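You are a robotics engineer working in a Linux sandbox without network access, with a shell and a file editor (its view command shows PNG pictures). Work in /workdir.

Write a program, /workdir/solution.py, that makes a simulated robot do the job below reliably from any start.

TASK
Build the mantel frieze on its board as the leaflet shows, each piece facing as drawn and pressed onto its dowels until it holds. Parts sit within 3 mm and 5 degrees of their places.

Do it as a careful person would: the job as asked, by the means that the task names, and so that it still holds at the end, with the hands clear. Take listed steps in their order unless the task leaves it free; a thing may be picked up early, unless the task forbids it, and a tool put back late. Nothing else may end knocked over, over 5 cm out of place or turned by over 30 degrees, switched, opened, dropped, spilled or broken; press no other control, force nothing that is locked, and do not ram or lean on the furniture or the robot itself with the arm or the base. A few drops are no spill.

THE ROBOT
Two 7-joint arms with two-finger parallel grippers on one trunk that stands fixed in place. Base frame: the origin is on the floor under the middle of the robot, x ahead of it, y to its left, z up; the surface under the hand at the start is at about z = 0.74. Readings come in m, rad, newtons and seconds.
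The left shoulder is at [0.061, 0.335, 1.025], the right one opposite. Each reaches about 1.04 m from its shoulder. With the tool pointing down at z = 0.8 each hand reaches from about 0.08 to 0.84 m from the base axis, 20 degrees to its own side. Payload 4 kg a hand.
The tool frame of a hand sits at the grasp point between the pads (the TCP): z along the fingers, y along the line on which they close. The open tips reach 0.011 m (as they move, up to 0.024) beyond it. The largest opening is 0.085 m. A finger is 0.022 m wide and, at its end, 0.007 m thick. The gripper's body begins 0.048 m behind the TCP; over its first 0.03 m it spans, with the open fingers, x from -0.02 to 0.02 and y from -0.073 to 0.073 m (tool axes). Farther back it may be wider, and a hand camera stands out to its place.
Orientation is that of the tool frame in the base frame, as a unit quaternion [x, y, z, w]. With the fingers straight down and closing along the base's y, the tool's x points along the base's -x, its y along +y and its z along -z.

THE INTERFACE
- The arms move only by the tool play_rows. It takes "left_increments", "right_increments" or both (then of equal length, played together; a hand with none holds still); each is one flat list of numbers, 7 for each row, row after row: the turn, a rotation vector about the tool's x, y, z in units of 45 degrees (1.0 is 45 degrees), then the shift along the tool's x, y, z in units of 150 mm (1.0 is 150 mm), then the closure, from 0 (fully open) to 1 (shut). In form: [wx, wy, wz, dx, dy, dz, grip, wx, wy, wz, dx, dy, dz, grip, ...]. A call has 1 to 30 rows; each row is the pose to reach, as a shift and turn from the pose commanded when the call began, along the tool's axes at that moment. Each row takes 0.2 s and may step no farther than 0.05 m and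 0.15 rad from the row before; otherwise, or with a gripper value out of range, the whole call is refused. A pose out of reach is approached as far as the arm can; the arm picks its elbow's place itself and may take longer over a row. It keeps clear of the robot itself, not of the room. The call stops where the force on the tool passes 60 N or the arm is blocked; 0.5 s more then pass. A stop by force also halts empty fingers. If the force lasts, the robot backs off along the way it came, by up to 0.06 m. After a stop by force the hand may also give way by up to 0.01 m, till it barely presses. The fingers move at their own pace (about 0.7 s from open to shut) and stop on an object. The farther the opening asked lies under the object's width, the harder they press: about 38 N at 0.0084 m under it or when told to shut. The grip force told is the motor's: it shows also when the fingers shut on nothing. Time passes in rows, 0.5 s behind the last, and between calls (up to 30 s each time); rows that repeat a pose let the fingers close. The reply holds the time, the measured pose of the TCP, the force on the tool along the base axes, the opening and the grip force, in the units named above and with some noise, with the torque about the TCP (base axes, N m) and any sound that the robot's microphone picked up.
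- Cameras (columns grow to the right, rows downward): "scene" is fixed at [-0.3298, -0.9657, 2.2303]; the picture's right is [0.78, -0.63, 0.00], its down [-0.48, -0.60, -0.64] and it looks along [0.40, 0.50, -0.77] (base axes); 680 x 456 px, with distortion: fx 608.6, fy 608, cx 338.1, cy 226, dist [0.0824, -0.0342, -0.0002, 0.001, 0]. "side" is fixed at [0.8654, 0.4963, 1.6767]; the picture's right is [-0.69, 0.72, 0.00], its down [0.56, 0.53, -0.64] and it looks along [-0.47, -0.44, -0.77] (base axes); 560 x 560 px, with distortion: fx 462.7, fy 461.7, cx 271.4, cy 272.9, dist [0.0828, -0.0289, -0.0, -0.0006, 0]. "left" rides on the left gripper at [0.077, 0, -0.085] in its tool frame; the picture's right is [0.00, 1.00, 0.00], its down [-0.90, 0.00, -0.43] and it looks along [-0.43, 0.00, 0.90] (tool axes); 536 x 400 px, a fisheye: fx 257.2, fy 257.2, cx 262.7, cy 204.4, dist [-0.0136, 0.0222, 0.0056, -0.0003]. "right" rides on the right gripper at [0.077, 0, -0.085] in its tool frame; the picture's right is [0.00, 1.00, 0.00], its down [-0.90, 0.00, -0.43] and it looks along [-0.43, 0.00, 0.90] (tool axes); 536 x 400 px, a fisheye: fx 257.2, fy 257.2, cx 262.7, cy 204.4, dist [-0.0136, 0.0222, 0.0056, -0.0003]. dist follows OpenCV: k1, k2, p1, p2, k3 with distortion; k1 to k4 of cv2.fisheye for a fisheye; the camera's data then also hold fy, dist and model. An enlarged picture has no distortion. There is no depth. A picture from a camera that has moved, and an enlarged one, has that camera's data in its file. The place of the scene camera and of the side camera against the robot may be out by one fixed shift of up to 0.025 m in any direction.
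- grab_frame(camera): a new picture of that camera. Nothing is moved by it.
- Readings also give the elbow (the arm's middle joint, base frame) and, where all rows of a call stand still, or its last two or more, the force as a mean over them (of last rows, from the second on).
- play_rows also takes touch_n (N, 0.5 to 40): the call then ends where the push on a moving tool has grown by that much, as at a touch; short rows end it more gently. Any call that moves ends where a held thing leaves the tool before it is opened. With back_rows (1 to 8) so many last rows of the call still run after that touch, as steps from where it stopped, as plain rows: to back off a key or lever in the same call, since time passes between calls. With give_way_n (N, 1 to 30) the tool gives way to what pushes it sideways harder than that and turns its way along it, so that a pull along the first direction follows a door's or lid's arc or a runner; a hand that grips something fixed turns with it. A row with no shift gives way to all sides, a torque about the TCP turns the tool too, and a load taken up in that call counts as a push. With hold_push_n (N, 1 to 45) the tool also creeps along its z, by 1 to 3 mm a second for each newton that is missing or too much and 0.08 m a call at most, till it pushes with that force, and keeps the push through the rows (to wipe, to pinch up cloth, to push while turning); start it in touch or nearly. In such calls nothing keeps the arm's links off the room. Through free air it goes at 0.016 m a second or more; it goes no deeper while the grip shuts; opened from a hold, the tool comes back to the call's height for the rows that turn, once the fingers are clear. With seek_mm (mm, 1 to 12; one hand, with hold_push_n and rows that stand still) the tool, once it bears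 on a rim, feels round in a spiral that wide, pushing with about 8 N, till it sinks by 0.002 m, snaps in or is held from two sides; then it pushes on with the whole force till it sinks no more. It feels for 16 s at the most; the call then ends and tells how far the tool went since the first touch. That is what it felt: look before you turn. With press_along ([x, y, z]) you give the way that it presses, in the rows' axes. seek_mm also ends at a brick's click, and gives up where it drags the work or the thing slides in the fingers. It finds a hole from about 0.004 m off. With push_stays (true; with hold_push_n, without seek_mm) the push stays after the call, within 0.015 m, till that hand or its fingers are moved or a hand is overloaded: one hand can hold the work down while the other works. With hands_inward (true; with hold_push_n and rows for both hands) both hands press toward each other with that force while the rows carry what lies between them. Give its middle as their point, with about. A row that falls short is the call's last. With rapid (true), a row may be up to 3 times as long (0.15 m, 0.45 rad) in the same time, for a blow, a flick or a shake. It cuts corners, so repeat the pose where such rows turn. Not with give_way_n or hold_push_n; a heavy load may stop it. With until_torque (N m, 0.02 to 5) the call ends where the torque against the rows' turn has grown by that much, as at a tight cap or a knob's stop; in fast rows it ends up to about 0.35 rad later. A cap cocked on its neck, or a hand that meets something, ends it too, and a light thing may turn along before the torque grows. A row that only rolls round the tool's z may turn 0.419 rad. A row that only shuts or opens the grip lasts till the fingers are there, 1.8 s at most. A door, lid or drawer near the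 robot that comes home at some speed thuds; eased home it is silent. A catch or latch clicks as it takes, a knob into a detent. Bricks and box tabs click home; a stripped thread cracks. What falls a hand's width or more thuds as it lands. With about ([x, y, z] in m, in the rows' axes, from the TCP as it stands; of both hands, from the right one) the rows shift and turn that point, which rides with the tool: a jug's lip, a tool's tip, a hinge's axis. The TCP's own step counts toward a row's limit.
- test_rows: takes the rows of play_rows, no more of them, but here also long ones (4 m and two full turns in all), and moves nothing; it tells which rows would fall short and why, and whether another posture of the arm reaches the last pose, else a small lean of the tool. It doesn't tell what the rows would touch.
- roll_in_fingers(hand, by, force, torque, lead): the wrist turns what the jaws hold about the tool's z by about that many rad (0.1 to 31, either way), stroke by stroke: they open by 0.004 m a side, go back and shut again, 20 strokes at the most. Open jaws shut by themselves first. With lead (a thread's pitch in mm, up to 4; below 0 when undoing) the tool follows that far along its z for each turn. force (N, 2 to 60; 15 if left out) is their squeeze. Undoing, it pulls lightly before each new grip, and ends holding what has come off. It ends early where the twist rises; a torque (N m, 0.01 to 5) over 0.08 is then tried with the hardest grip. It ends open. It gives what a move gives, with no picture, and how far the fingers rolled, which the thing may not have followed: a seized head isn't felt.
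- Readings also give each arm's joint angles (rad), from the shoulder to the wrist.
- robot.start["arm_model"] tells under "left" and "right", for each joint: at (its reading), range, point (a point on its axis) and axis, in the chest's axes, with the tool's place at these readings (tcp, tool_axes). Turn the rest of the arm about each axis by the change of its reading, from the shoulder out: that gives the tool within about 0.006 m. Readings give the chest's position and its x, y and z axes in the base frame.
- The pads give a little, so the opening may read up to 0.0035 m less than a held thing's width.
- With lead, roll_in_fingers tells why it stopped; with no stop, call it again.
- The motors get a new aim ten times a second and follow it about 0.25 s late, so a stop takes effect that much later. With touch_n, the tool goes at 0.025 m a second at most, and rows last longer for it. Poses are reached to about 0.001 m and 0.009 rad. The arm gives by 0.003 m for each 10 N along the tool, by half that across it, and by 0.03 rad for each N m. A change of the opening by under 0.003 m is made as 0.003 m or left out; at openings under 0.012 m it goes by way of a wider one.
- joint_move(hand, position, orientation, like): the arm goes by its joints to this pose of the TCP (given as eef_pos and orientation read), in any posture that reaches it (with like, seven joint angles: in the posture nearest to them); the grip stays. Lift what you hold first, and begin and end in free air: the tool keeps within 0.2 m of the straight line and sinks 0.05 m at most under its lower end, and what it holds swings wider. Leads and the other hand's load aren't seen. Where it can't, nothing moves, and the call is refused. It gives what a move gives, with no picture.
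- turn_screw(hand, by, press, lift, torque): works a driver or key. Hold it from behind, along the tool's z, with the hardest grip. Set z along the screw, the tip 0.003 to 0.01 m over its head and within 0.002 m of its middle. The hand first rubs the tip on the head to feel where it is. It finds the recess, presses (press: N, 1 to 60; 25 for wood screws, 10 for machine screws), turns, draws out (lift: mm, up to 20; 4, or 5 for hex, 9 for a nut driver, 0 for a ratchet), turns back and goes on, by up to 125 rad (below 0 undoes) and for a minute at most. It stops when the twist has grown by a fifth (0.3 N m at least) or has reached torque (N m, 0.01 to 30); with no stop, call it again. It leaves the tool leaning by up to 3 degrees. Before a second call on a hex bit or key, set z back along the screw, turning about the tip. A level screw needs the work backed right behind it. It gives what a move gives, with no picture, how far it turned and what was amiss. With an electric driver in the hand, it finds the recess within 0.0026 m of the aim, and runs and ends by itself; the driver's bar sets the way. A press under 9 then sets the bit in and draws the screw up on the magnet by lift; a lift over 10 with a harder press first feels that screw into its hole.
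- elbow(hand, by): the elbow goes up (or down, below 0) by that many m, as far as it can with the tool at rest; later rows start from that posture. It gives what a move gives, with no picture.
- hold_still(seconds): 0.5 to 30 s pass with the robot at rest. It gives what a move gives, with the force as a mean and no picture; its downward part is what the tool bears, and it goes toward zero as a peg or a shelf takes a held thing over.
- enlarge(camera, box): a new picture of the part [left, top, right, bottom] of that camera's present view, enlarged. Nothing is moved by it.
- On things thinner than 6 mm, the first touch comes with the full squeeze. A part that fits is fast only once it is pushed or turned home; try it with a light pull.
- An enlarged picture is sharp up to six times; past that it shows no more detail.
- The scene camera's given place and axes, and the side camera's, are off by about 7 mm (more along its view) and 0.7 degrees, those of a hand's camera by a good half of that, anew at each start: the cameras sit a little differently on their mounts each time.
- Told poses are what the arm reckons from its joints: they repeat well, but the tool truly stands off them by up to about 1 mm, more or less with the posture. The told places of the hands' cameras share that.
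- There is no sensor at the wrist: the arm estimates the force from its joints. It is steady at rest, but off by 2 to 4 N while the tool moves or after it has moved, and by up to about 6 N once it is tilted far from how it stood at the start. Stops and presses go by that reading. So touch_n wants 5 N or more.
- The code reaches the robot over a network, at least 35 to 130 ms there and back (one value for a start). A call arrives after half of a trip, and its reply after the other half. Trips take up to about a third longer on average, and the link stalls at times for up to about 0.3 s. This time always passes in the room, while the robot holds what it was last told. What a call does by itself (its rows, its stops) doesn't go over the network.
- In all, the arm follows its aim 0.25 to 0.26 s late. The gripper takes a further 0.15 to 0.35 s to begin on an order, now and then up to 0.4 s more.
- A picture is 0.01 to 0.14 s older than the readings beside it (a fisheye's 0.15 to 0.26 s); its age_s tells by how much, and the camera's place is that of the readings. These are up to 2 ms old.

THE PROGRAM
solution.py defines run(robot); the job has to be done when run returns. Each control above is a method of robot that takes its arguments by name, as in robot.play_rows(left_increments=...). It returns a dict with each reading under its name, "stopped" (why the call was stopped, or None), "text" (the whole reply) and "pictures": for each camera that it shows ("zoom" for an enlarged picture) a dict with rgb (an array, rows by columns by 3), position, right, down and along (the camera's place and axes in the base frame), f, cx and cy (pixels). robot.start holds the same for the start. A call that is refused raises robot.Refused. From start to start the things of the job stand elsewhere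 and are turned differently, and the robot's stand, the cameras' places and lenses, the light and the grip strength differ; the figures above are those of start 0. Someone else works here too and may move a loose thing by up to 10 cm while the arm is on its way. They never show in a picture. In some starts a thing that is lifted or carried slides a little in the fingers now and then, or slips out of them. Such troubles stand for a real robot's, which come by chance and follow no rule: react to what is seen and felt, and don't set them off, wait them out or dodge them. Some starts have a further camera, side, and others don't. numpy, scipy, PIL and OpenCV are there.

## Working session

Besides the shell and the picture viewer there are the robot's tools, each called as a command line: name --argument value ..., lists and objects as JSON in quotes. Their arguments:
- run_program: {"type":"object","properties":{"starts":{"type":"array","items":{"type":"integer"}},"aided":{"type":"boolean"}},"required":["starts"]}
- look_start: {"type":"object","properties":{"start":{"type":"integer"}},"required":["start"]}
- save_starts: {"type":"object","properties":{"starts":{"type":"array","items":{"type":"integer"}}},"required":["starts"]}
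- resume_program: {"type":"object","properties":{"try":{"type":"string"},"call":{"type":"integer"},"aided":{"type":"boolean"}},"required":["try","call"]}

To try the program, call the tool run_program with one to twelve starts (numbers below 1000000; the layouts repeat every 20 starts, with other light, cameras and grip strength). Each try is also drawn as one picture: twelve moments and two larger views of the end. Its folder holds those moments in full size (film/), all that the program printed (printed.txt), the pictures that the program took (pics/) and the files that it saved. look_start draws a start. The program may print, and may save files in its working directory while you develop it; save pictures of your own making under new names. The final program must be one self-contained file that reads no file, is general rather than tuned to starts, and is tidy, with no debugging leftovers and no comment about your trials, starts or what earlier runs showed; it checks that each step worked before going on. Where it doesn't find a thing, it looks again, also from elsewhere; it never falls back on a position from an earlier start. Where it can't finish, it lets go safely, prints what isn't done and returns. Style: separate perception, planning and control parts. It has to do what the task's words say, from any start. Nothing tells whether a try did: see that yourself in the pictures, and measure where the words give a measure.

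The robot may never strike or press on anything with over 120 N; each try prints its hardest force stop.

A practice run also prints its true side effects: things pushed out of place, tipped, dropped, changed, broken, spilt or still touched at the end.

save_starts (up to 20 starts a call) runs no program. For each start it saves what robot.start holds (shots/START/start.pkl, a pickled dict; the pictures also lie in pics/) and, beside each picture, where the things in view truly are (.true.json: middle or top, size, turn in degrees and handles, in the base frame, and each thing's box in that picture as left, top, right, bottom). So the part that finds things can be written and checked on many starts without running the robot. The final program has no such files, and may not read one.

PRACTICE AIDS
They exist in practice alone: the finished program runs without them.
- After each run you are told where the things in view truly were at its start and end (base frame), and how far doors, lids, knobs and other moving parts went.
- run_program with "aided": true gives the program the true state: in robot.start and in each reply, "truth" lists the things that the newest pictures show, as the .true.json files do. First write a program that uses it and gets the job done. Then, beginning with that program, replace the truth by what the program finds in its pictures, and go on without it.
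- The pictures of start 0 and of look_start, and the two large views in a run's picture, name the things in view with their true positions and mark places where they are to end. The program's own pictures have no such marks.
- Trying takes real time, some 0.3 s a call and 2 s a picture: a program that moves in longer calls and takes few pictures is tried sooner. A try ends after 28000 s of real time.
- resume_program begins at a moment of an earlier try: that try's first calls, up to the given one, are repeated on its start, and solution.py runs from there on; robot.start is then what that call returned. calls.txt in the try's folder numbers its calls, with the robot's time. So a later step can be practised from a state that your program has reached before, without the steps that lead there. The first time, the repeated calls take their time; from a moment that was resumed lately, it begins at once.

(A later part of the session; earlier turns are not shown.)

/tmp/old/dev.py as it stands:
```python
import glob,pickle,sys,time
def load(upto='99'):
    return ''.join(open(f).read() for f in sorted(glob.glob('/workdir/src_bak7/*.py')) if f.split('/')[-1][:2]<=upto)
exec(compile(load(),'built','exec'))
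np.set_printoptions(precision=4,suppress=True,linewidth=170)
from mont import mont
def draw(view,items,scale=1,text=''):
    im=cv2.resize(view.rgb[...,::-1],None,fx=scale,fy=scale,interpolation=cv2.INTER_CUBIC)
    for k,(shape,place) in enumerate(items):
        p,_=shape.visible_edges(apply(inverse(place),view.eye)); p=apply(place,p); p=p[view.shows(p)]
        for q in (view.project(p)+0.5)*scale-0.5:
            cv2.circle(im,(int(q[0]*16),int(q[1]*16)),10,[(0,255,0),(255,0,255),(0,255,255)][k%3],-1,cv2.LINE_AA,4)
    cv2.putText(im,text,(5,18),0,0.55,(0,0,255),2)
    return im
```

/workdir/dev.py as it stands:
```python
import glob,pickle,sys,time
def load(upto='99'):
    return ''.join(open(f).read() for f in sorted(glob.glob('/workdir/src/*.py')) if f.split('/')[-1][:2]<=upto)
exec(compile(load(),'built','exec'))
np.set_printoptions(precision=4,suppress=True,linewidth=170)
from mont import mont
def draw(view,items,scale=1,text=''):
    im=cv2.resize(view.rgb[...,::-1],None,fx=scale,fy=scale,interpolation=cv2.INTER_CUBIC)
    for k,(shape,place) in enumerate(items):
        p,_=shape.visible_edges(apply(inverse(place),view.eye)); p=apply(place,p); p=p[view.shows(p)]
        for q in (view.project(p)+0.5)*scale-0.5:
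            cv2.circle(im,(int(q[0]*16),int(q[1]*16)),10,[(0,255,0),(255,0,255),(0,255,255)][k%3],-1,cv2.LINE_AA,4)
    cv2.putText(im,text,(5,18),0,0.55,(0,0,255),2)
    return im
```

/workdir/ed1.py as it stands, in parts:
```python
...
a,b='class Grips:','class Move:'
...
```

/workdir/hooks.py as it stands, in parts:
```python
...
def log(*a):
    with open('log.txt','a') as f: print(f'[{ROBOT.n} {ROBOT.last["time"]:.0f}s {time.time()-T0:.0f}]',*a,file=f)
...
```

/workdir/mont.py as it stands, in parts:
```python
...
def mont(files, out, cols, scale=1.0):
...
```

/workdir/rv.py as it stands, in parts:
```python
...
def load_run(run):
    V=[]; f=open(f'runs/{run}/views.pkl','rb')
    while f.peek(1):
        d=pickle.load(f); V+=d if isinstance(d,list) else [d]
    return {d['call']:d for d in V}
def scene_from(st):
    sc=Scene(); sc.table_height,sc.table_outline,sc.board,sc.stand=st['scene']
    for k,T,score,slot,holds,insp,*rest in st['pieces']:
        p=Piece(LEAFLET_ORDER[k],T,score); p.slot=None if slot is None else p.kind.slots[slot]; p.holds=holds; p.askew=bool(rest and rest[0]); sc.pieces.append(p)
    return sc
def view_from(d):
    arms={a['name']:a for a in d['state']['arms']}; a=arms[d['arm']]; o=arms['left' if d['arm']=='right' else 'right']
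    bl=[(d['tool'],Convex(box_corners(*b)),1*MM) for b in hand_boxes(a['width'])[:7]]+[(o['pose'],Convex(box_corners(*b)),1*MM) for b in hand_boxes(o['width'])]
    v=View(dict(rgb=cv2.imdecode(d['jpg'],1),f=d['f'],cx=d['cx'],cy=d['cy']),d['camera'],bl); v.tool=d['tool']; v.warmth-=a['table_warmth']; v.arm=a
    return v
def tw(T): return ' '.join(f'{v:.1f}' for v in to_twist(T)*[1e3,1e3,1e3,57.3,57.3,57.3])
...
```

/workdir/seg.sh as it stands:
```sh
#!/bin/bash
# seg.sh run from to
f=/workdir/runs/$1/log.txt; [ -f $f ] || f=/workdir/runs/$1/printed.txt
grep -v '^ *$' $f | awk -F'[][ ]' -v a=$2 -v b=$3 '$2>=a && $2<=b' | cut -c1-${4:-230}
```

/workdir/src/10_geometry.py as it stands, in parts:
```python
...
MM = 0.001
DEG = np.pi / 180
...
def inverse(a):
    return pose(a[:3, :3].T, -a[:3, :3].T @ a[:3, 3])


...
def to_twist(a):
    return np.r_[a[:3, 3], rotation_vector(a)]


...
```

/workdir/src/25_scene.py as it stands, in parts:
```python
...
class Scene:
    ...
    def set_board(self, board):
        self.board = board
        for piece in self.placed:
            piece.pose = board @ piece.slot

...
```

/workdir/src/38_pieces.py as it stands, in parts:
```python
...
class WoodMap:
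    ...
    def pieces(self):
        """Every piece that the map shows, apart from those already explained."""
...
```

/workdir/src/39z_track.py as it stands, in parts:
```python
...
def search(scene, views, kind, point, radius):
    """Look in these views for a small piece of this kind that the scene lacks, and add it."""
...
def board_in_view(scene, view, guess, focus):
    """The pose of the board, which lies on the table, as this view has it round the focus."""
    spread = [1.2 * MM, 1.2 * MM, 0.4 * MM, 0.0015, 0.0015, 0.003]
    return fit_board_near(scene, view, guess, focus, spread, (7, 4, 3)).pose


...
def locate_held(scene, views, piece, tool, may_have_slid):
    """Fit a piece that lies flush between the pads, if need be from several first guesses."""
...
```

View /workdir/v/a.png

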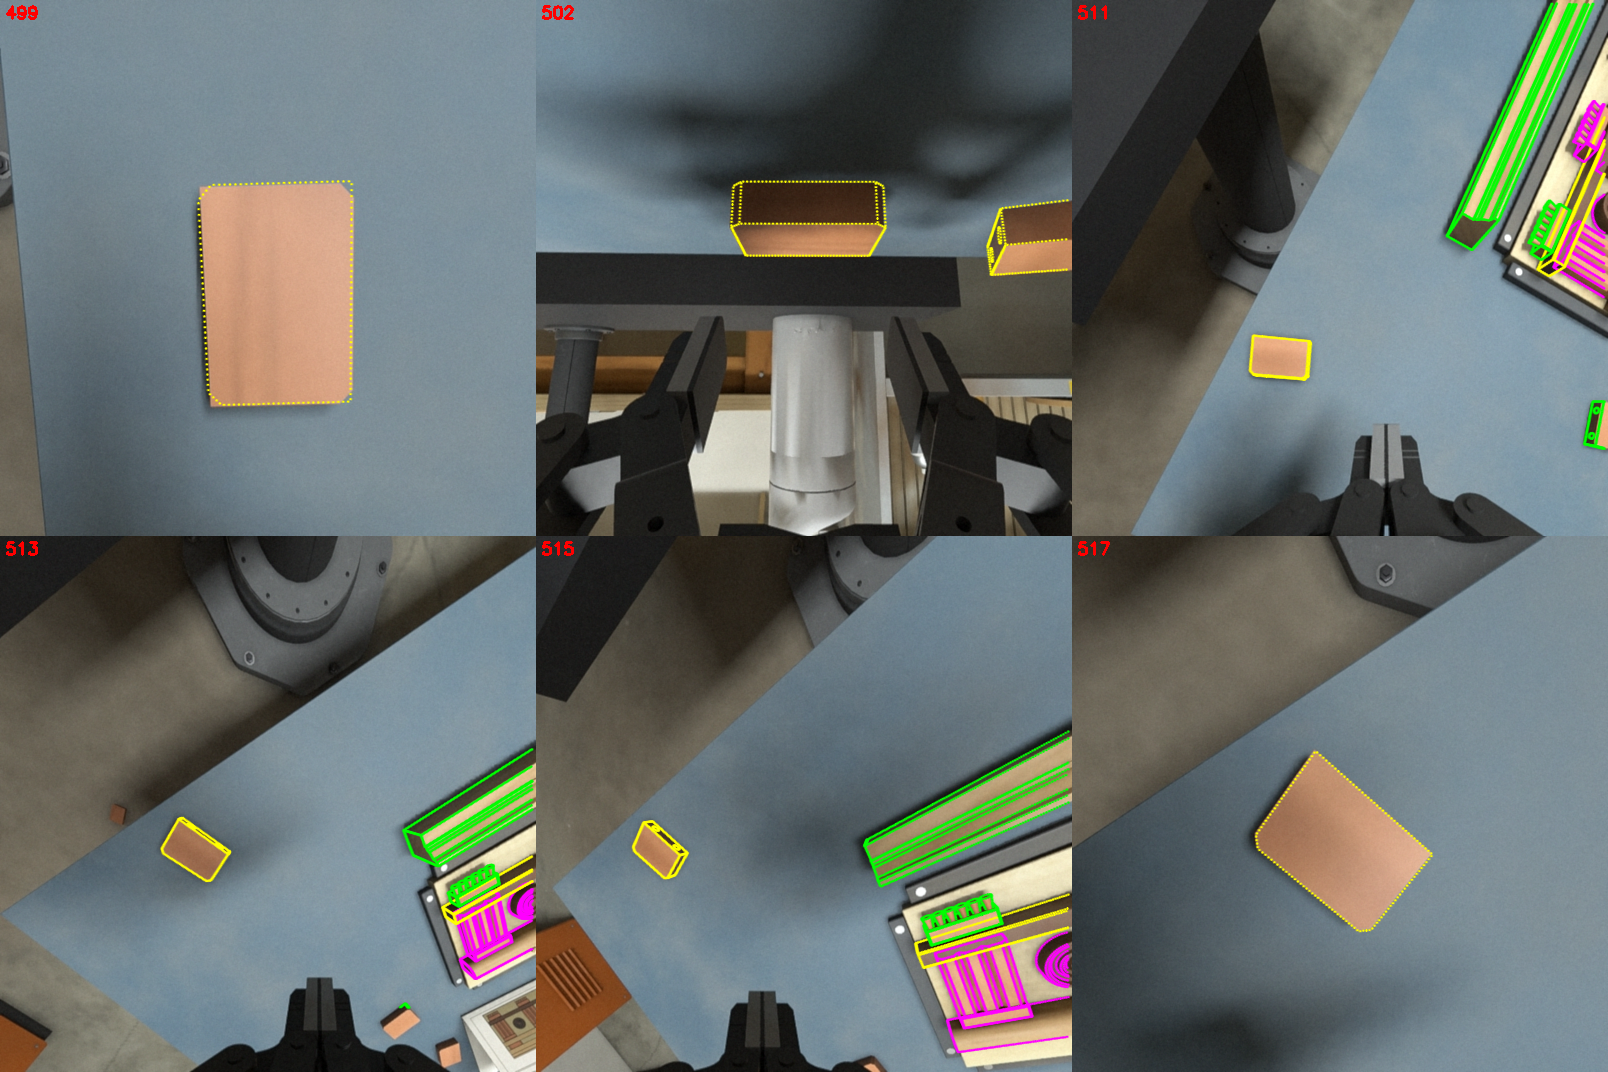

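```bash
cd /workdir && python3 rv.py 054_start160 "[633,636,640,642,744,745]" 1; ./seg.sh 054_start160 657 748 200
```

```text
[657 1223s 1017]   push False right tilt 0 z0 817.3  816.0:0,1,4 815.9:-2,-0,12 815.8:-4,-0,20 815.7:-5,-1,26 815.6:-6,-1,33 815.5:-8,-1,41 815.5:-7,-2,44
[668 1239s 1029]   push False right tilt 0 z0 817.3  816.1:3,0,4 816.0:-1,-0,12 816.0:-3,-2,20 815.9:-4,-1,28 815.8:-7,-2,36 815.7:-6,-2,41 815.7:-5,-1,42 815.6:-5,-1,45
[678 1254s 1042]   push False right tilt 0 z0 817.2  816.1:1,-0,3 816.0:1,-1,11 815.9:-2,-2,19 815.8:-5,-2,26 815.8:-6,-2,33 815.6:-5,-2,40 815.6:-5,-1,43
[678 1254s 1042] == checkpoint tall block
[680 1258s 1046] refresh [0, 0, 0, 0, 0, 1, 1] tall1(0.403,-0.448,130) 0.12
[680 1258s 1048] MOVE tall block left w48 tilt 30/60 to [0.486 0.312 0.74 ] stage q [-0.855  0.293 -0.093]
[685 1275s 1060] track True 0.91 0.8 0.0 0.1 0.1 0.0 0.0
[689 1282s 1065]   picked w48.0 [ 0.2 -0.6 -1.3]
[694 1299s 1084]   held 0.96 slide 0.1 -0.2 -0.2 -0.1 -0.0 0.4 | at -125.4 182.1 15.0 -0.6 0.2 -60.6 | 
[696 1302s 1088]   release 
[698 1305s 1090] == checkpoint tall block
[700 1308s 1094] refresh [0, 0, 0, 0, 0, 1, 1] tall0(0.487,0.312,-60) 0.11
[700 1308s 1094] MOVE tall block left w48 tilt 0/0 to [0.611 0.129 0.759] slot q [0.518 0.649 0.469]
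[703 1317s 1102] track True 0.95 0.3 -0.5 -0.0 -0.0 0.0 -0.0
[707 1324s 1107]   picked w48.0 [-0.3 -2.2  0.8]
[709 1328s 1114]   held 0.74 slide 0.3 -0.2 -0.3 0.0 0.4 -0.1 | at 1.9 0.2 50.5 0.1 -0.6 -0.2 |  B 0.5 0.2 0.2 0.0 0.1 0.0
[712 1332s 1121]   held 0.92 slide -0.3 -0.0 0.3 0.1 -0.3 0.0 | at 1.5 0.6 10.7 0.5 0.6 0.3 |  B 0.8 0.1 -0.1 0.0 0.1 -0.0
[715 1335s 1126]   slide   785.3:-1,-1,6
[716 1335s 1128]   held 0.93 slide -0.0 0.0 -0.1 0.1 -0.1 -0.0 | at 0.1 -0.2 1.3 0.1 0.3 -0.1 |  B 0.6 0.1 0.0 0.0 0.0 -0.0
[716 1335s 1128]   release 
[725 1348s 1139]    ! None snap
[726 1349s 1140]   push True left tilt 0 z0 815.4  816.4:-2,-0,8 816.3:-4,-0,15 815.2:-6,1,21
[726 1349s 1140] == checkpoint cornice
[731 1361s 1149] refresh [0, 0, 0, 0, 0, 0, 1] corn0(0.420,-0.050,-0) 1.32
[733 1367s 1153] profile corn0(0.420,-0.050,-0) 1.32 share 1.00
[733 1367s 1153] MOVE cornice right w30 tilt 0/0 to [ 0.634 -0.051  0.757] slot q [-1.466  1.323 -1.143]
[736 1373s 1159] track True 0.83 0.0 -1.9 0.7 0.0 0.0 -0.0
[740 1380s 1162]   picked w29.9 [ 3.5 -0.2 -3.1]
[745 1389s 1176]   held 0.64 slide -0.9 -0.1 0.5 -0.1 0.1 -0.3 | at 2.9 -1.0 45.8 0.2 -0.0 -0.0 |  B 0.6 -0.2 -0.2 0.0 0.0 -0.0 B 0.1 -0.2 -0.1 -0.1 -0.0 0.0
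[747 1395s 1181]    ! stopped in row 6 (right hand): touch None
[747 1395s 1181] SETBACK the cornice met something on its way down to the dowels [0.0, 29.9]
```

View /workdir/v/a.png

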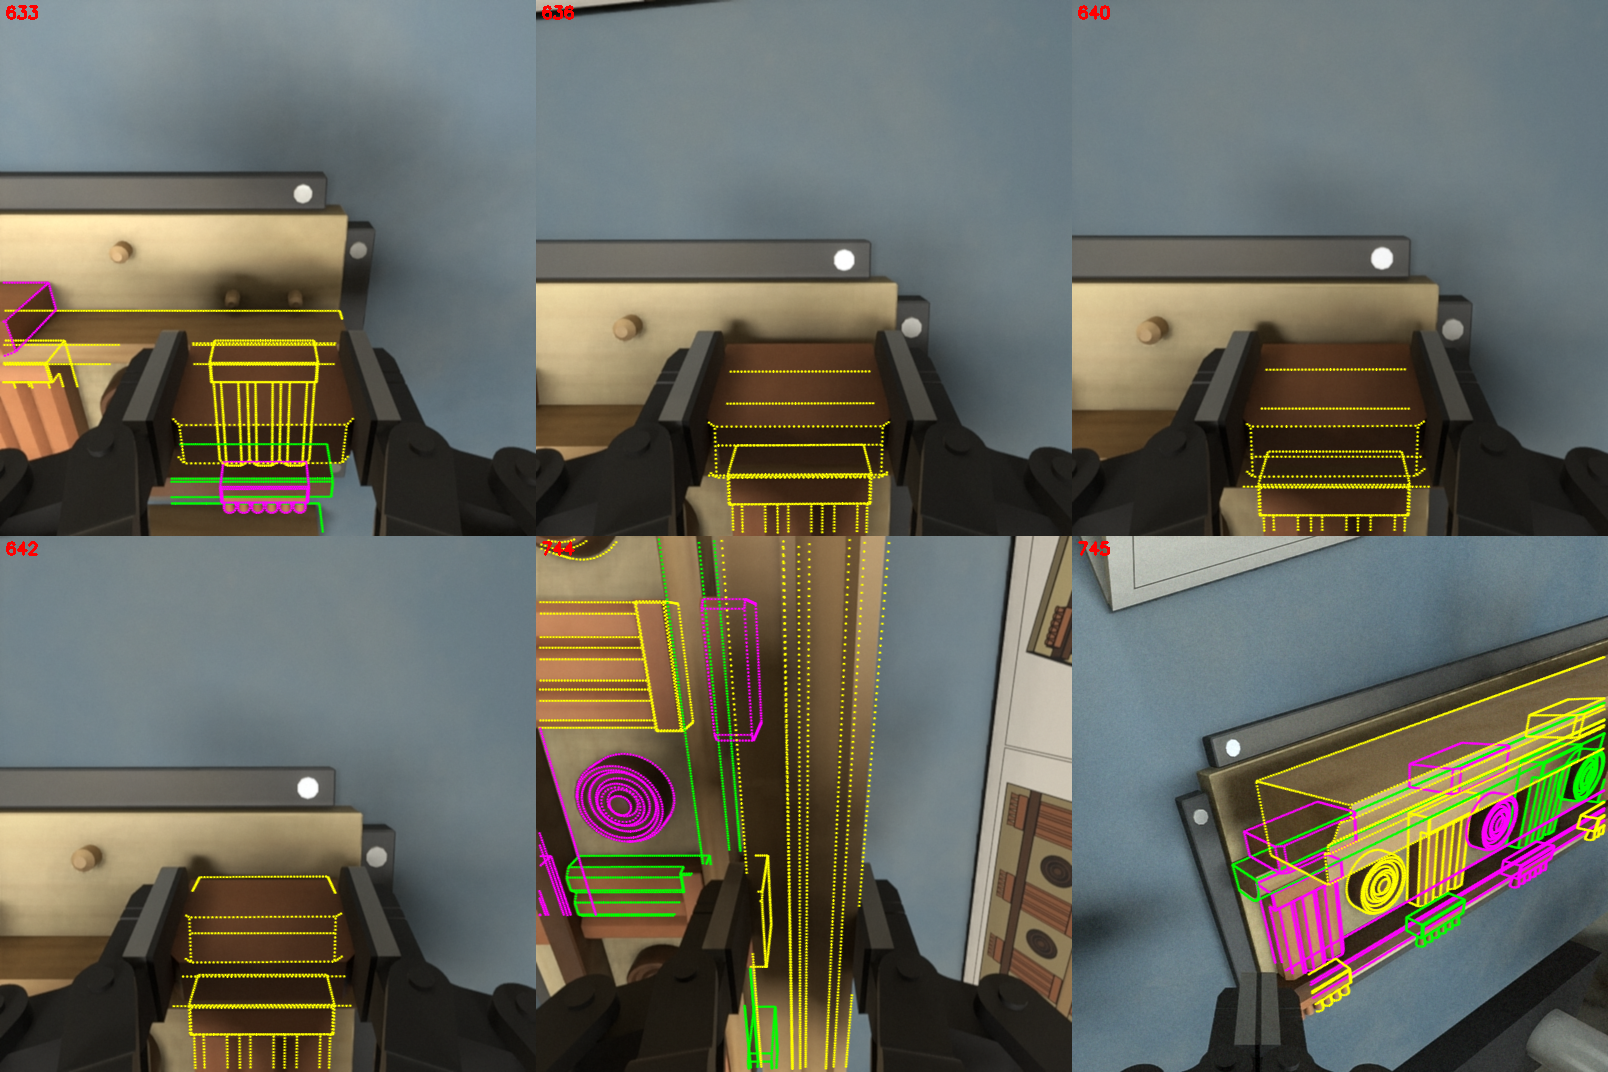

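```bash
cd /workdir && grep -c "push False" runs/04[458]*/log.txt runs/05*/log.txt | grep -v ":0"; grep -h -A1 "push False" runs/04[458]*/log.txt runs/05[123]*/log.txt | cut -c1-200; grep -n "def is_in_place" -A22 src/39z_track.py; grep -n "^def search" -B22 -A22 src/39z_track.py
```

```text
runs/054_start160/log.txt:3
103:def is_in_place(scene, views, piece):
104-    """Whether the pictures show this piece within 3 mm and 5 degrees of its place on the board."""
105-    others = scene.blockers(other for other in scene.placed if other is not piece)
106-    spread = [3 * MM, 3 * MM, 1 * MM] + [3 * MM / max(piece.kind.high[1], 0.06)] * 3
107-    fit = fit_shape(views, piece.kind.shape, piece.pose, spread, blockers=others)
108-    miss = np.linalg.norm(apply(fit.pose, piece.kind.middle) - piece.middle)
109-    return fit.support > FOUND and miss < 3 * MM and abs(heading(inverse(piece.pose) @ fit.pose)) < 5 * DEG
110-
111-
112-def locate_held(scene, views, piece, tool, may_have_slid):
113-    """Fit a piece that lies flush between the pads, if need be from several first guesses."""
114-    def about_pads(axis, angle):
115-        return shift(z=0.012) @ turn(axis, angle) @ shift(z=-0.012)
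116-
117-    held, is_long = inverse(tool) @ piece.pose, piece.kind.is_long
118-    pinched = held[:3, np.abs(held[1, :3]).argmax()]
119-    held = about_pads(EX, -np.arctan(pinched[2] / pinched[1])) @ held
120-    slides = [np.eye(4)]
121-    if may_have_slid:
122-        slides += [shift(x * MM, 0, z * MM) for x, z in ((0, 4), (0, 8), (0, 12), (0, 16), (0, 20), (0, -4),
123-                                                         (4, 0), (-4, 0), (4, 4), (-4, 4), (8, 0), (-8, 0))]
124-        slides += [about_pads(EY, angle * DEG * (0.15 if is_long else 1)) for angle in (8, -8, 16, -16)]
125-    spread = [3 * MM, 0.8 * MM, 3 * MM, *((0.002, 0.02) if is_long else (0.01, 0.06)), 0.015]
13-    found = wood.pieces()
14-    for piece in doubted:
15-        strips = [other for other in scene.loose + found if other.kind.is_long]
16-        is_taken = any(other.distance_to(piece.middle) < 3 * MM for other in strips)
17-        if piece.kind.is_long and piece not in gone and not is_taken:
18-            found.append(piece)
19-    scene.pieces += found
20-    scene.is_stale |= any(scene.surplus(piece.kind) < 0 for piece in gone if piece not in doubted)
21-    return found
22-
23-
24-def add_fallen(scene, views, kind, point, outward=EY):
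25-    """Look in these views for a piece that need not lie flat; add it to the scene and return it, or None."""
26-    piece = find_fallen(scene, views, kind, point, outward)
27-    if piece:
28-        piece.askew = gap_round(scene, piece) < LEANING and off_rest(scene, piece) > 2 * MM
29-        piece.pose = piece.pose if piece.askew else kind.settled(piece.pose, scene.table_height)
30-        piece.inspected = piece.askew
31-        scene.pieces.append(piece)
32-    return piece
33-
34-
35:def search(scene, views, kind, point, radius):
36-    """Look in these views for a small piece of this kind that the scene lacks, and add it."""
37-    low, high = point[:2] - radius, point[:2] + radius
38-    found = refresh(scene, views, low, high)
39-    if not any(piece.kind is kind and gap_round(scene, piece) >= 8 * MM for piece in found):
40-        scene.forget(found)
41-        add_fallen(scene, views, kind, point)
42-        refresh(scene, views, low, high)
43-
44-
45-def track(scene, view, piece):
46-    """Refine the pose of a loose piece from close by; False if it is no longer there."""
47-    if piece.askew:
48-        fit, is_wood = fit_freely(scene, [view], piece, 1.5 * MM, piece.middle), True
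49-    else:
50-        blockers = scene.blockers(scene.near(piece, 0.08))
51-        fit = max((fit_on_table([view], piece.kind, shift(*offset) @ piece.pose, blockers, 3 * MM)
52-                   for offset in ((0, 0), *circle(2.2 * MM, 6))), key=lambda fit: fit.support)
53-        wood = WoodMap([view], scene, piece.middle[:2] - 0.1, piece.middle[:2] + 0.1)
54-        is_wood = wood.compare(Piece(piece.kind, fit.pose))[1] > 0.85
55-    if fit.support < FOUND or not is_wood:
56-        return False
57-    piece.pose = fit.pose
```

```bash
cd /workdir && python3 - <<'E'
import glob,re,collections,numpy as np
# big slides seen: support, and the support at the next sighting
S=collections.defaultdict(list)
for f in sorted(glob.glob('runs/04[458]*/log.txt')+glob.glob('runs/05[1-4]*/log.txt')):
    kind=None; H=[]
    for l in open(f):
        m=re.search(r'MOVE (\w+)',l)
        if m: kind=m[1]; k=0
        m=re.search(r'\[(\d+).*held ([\d.]+) slide (.*?) \|',l)
        if m: k+=1; H.append((kind,k,int(m[1]),float(m[2]),np.array(m[3].split(),float),' B ' in l))
    for i,h in enumerate(H):
        if h[5] and h[1]==2: S[h[0]].append(h[3])
        if np.abs(h[4][3:]).max()>7 or (h[1]>1 and np.abs(h[4][:3]).max()>5): print(f[5:17],h[:4],h[4],'next',H[i+1][1:4:2] if i+1<len(H) else '')
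for k,v in S.items(): print(k,len(v),np.percentile(v,[0,1,5,25,50]).round(2))
E
```

```text
044_start85/ ('toothed', 4, 464, 0.68) [ 0.   0.1  6.9 -0.2  0.3  0.2] next (1, 0.9)
044_start89/ ('toothed', 1, 478, 0.74) [-2.3  0.2 -0.1 -0.1 10.2 -0.1] next (1, 0.87)
044_start89/ ('tall', 1, 636, 0.56) [-3.2  0.   1.7  0.1 -9.7 -0.3] next (2, 0.51)
044_start89/ ('tall', 4, 642, 0.36) [ 1.6  0.2 -4.3 -0.  10.6  0. ] next (1, 0.88)
051_start123 ('rosette', 4, 198, 0.61) [-3.8  0.  -2.7  0.  10.1  0. ] next (5, 0.61)
052_start128 ('tall', 1, 521, 0.9) [-5.5 -0.2  3.7  0.1  7.1 -0.1] next (1, 0.9)
052_start133 ('rosette', 3, 292, 0.69) [-2.3 -0.1 -0.4 -0.1  7.5 -0. ] next (4, 0.69)
053_start142 ('tall', 1, 729, 0.8) [-0.7  0.3 21.7 -0.5 -9.1  0.8] next (2, 0.91)
054_start157 ('tall', 1, 620, 0.96) [-2.4 -0.   0.8 -0.   7.1  0. ] next (1, 0.92)
054_start158 ('toothed', 4, 425, 0.68) [-0.   0.   5.9  0.   0.1  0. ] next (1, 0.9)
054_start160 ('tall', 1, 633, 0.59) [ -2.3  -0.1  -0.7  -0.  -17.5  -0.1] next (2, 0.58)
054_start160 ('tall', 4, 640, 0.43) [ 0.7 -0.1 15.6  0.1 -0.3 -0. ] next (5, 0.42)
grooved 332 [0.57 0.57 0.6  0.64 0.68]
rosette 255 [0.39 0.48 0.53 0.58 0.62]
dark 84 [0.67 0.68 0.69 0.73 0.75]
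toothed 333 [0.55 0.6  0.66 0.75 0.81]
rounded 83 [0.69 0.76 0.81 0.84 0.86]
tall 334 [0.35 0.59 0.83 0.91 0.93]
cornice 81 [0.54 0.58 0.62 0.66 0.69]
```

```bash
cd /workdir && cat > t71.py <<'E'
from rv import *
import re
def seconds(run):
    out=[]; k=0
    for l in open(f'runs/{run}/log.txt'):
        m=re.search(r'MOVE (\w+)',l)
        if m: kind=m[1]; k=0
        m=re.search(r'\[(\d+).*held ([\d.]+)',l)
        if m:
            k+=1
            if k==2 and ' B ' in l and kind in('grooved','rosette','toothed','tall'): out.append(int(m[1]))
    return out
for run in sys.argv[1:]:
    R=load_run(run); n=0
    for c in seconds(run):
        d=R[c]; v=view_from(d); sc=scene_from(d['state']); i=[x for x in d['load'] if x is not None][0]; p=sc.pieces[i]
        sc.set_board(board_in_view(sc,v,v.arm['board'],p.middle))
        a=locate_held(sc,[v],p,v.tool,False); t=time.time(); b=locate_held(sc,[v],p,v.tool,True); t=time.time()-t
        diff=to_twist(inverse(a.pose)@b.pose); n+=1
        if np.abs(diff[:3]).max()>0.7*MM or np.abs(diff[3:]).max()>1.5*DEG: print(run,c,p.kind.name,f'{a.support:.2f} {b.support:.2f}',tw(inverse(a.pose)@b.pose),f'{t:.1f}s',flush=True)
    print(run,'done',n,flush=True)
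E
ls runs/044_start89/views.pkl; (timeout 550 python3 t71.py 054_start160 054_start151 054_start152 054_start153 054_start154 054_start155 054_start156 054_start157 > /tmp/a.txt 2>&1 &); timeout 550 python3 t71.py 044_start89 054_start158 054_start159 054_start161 054_start162 053_start142 053_start143 053_start144 053_start145 > /tmp/b.txt 2>&1; sleep 5; cat /tmp/a.txt /tmp/b.txt
```

```text
runs/044_start89/views.pkl
054_start160 done 15
054_start151 done 15
054_start152 done 15
054_start153 done 15
054_start154 done 15
054_start155 done 15
054_start156 719 tall block 0.35 0.87 -0.4 0.1 -3.4 0.1 1.6 0.5 0.2s
054_start156 done 16
054_start157 done 15
044_start89 done 16
054_start158 done 15
054_start159 done 15
054_start161 done 15
054_start162 done 15
053_start142 done 15
053_start143 done 15
053_start144 done 16
053_start145 done 15
```

```bash
cd /workdir && cat > t72.py <<'E'
from rv import *
ims=[]
for run,c0,c1 in (('054_start160',633,636),('044_start89',636,639)):
    R=load_run(run); d=R[c0]; hold0=view_from(d).arm['hold']
    for c in (c0,c1):
        d=R[c]; v=view_from(d); sc=scene_from(d['state']); i=[x for x in d['load'] if x is not None][0]; p=sc.pieces[i]
        sc.set_board(board_in_view(sc,v,v.arm['board'],p.middle))
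        cur=locate_held(sc,[v],p,v.tool,True)
        p.pose=v.tool@inverse(hold0)
        a=locate_held(sc,[v],p,v.tool,False); b=locate_held(sc,[v],p,v.tool,True)
        print(run,c,f'as run {cur.support:.2f} {cur.evidence:.3f}',tw(inverse(p.pose)@cur.pose),f'| narrow {a.support:.2f} {a.evidence:.3f}',tw(inverse(p.pose)@a.pose),f'| wide {b.support:.2f} {b.evidence:.3f}',tw(inverse(p.pose)@b.pose))
        v.rgb=np.clip(255*(v.rgb/255.)**0.55,0,255).astype(np.uint8)
        ims.append(draw(v,[(p.kind.shape,cur.pose),(p.kind.shape,b.pose),(p.kind.shape,p.pose)],2,str(c))[560:1072,260:810])
        ims.append(draw(v,[],2,str(c))[560:1072,260:810])
mont(ims,'v/a.png',4,0.75)
E
python3 t72.py; grep -n "^def fit_shape" -B42 -A50 src/30_fit.py
```

```text
054_start160 633 as run 0.59 0.073 -10.0 0.0 4.0 -0.1 17.4 0.1 | narrow 0.54 0.064 0.1 0.1 0.1 0.1 -0.6 0.2 | wide 0.59 0.073 -10.0 0.0 4.0 -0.1 17.4 0.1
054_start160 636 as run 0.58 0.070 -9.6 0.2 3.3 0.0 16.2 0.2 | narrow 0.75 0.100 -0.2 0.1 0.0 0.1 -0.3 0.1 | wide 0.75 0.100 -0.2 0.1 0.0 0.1 -0.3 0.1
044_start89 636 as run 0.56 0.069 -7.7 0.0 -0.1 0.2 9.9 0.3 | narrow 0.35 0.030 2.0 0.1 4.8 0.0 3.5 0.2 | wide 0.56 0.068 -7.7 0.0 -0.1 0.2 9.9 0.3
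044_start89 639 as run 0.51 0.073 -10.4 -1.1 -0.8 -0.0 14.3 0.7 | narrow 0.31 0.028 -0.8 -0.9 -2.0 0.2 0.4 0.4 | wide 0.44 0.059 -8.3 -1.1 0.3 0.0 -1.4 0.5
87-        flat = local[:, :2] / local[:, 2:]
88-        errors = ((self.view.f * flat + self.view.centre) * self.normals).sum(1) - self.targets
89-        slope = np.c_[self.normals, -(self.normals * flat).sum(1)] * self.view.f / local[:, 2:]
90-        slope = slope @ relative[:3, :3]
91-        return errors, np.c_[slope, np.cross(self.points, slope)]
92-
93-
94-class Fit:
95-    """Pose fitted to pictures from a first guess.
96-
97-    match(pose, reach) gives the matches for one round. The spread holds the standard
98-    deviations of the guess, as a twist in the frame 'about' (its own frame by default)."""
99-
100-    PIXEL_NOISE = 1.5
101-
102-    def __init__(self, match, guess, spread, reaches, about=None):
103-        self.pose = guess.copy()
104-        frame = np.eye(4) if about is None else inverse(about) @ guess
105-        lever = np.cross(frame[:3, 3], frame[:3, :3].T).T
106-        adjoint = np.block([[frame[:3, :3], lever], [np.zeros((3, 3)), frame[:3, :3]]])
107-        scaled = adjoint / np.asarray(spread, float)[:, None]
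108-        prior = scaled.T @ scaled
109-        for reach in reaches:
110-            self.matches = match(self.pose, reach)
111-            weights = np.concatenate([m.weights for m in self.matches])
112-            for scale in (0.6 * reach, 0.35 * reach, 0.25 * reach):
113-                errors, slopes = map(np.concatenate,
114-                                     zip(*[m.linearise(self.pose) for m in self.matches]))
115-                trust = weights / (1 + (errors / scale) ** 2) ** 2 / self.PIXEL_NOISE ** 2
116-                self.information = slopes.T @ (slopes * trust[:, None])
117-                pull = slopes.T @ (trust * errors) + prior @ to_twist(inverse(guess) @ self.pose)
118-                self.pose = self.pose @ from_twist(-np.linalg.solve(self.information + prior, pull))
119-        self.covariance = np.linalg.inv(self.information + prior)
120-        self.agreement = np.minimum(weights, 1) * np.exp(-0.5 * errors ** 2)
121-        self.support = self.agreement.sum() / max(len(errors), 1)
122-
123-    @property
124-    def evidence(self):
125-        """Length of the edges that were found, less a share of all that should have shown."""
126-        return (self.support - 0.18) * np.mean([m.length for m in self.matches])
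127-
128-
129:def fit_shape(views, shape, guess, spread, reaches=(14, 8, 5, 3, 3), about=None, blockers=(), limit=700):
130-    def match(place, reach):
131-        return [EdgeMatches(view, shape, place, reach, blockers, limit) for view in views]
132-    return Fit(match, guess, spread, reaches, about)
133-
134-
```

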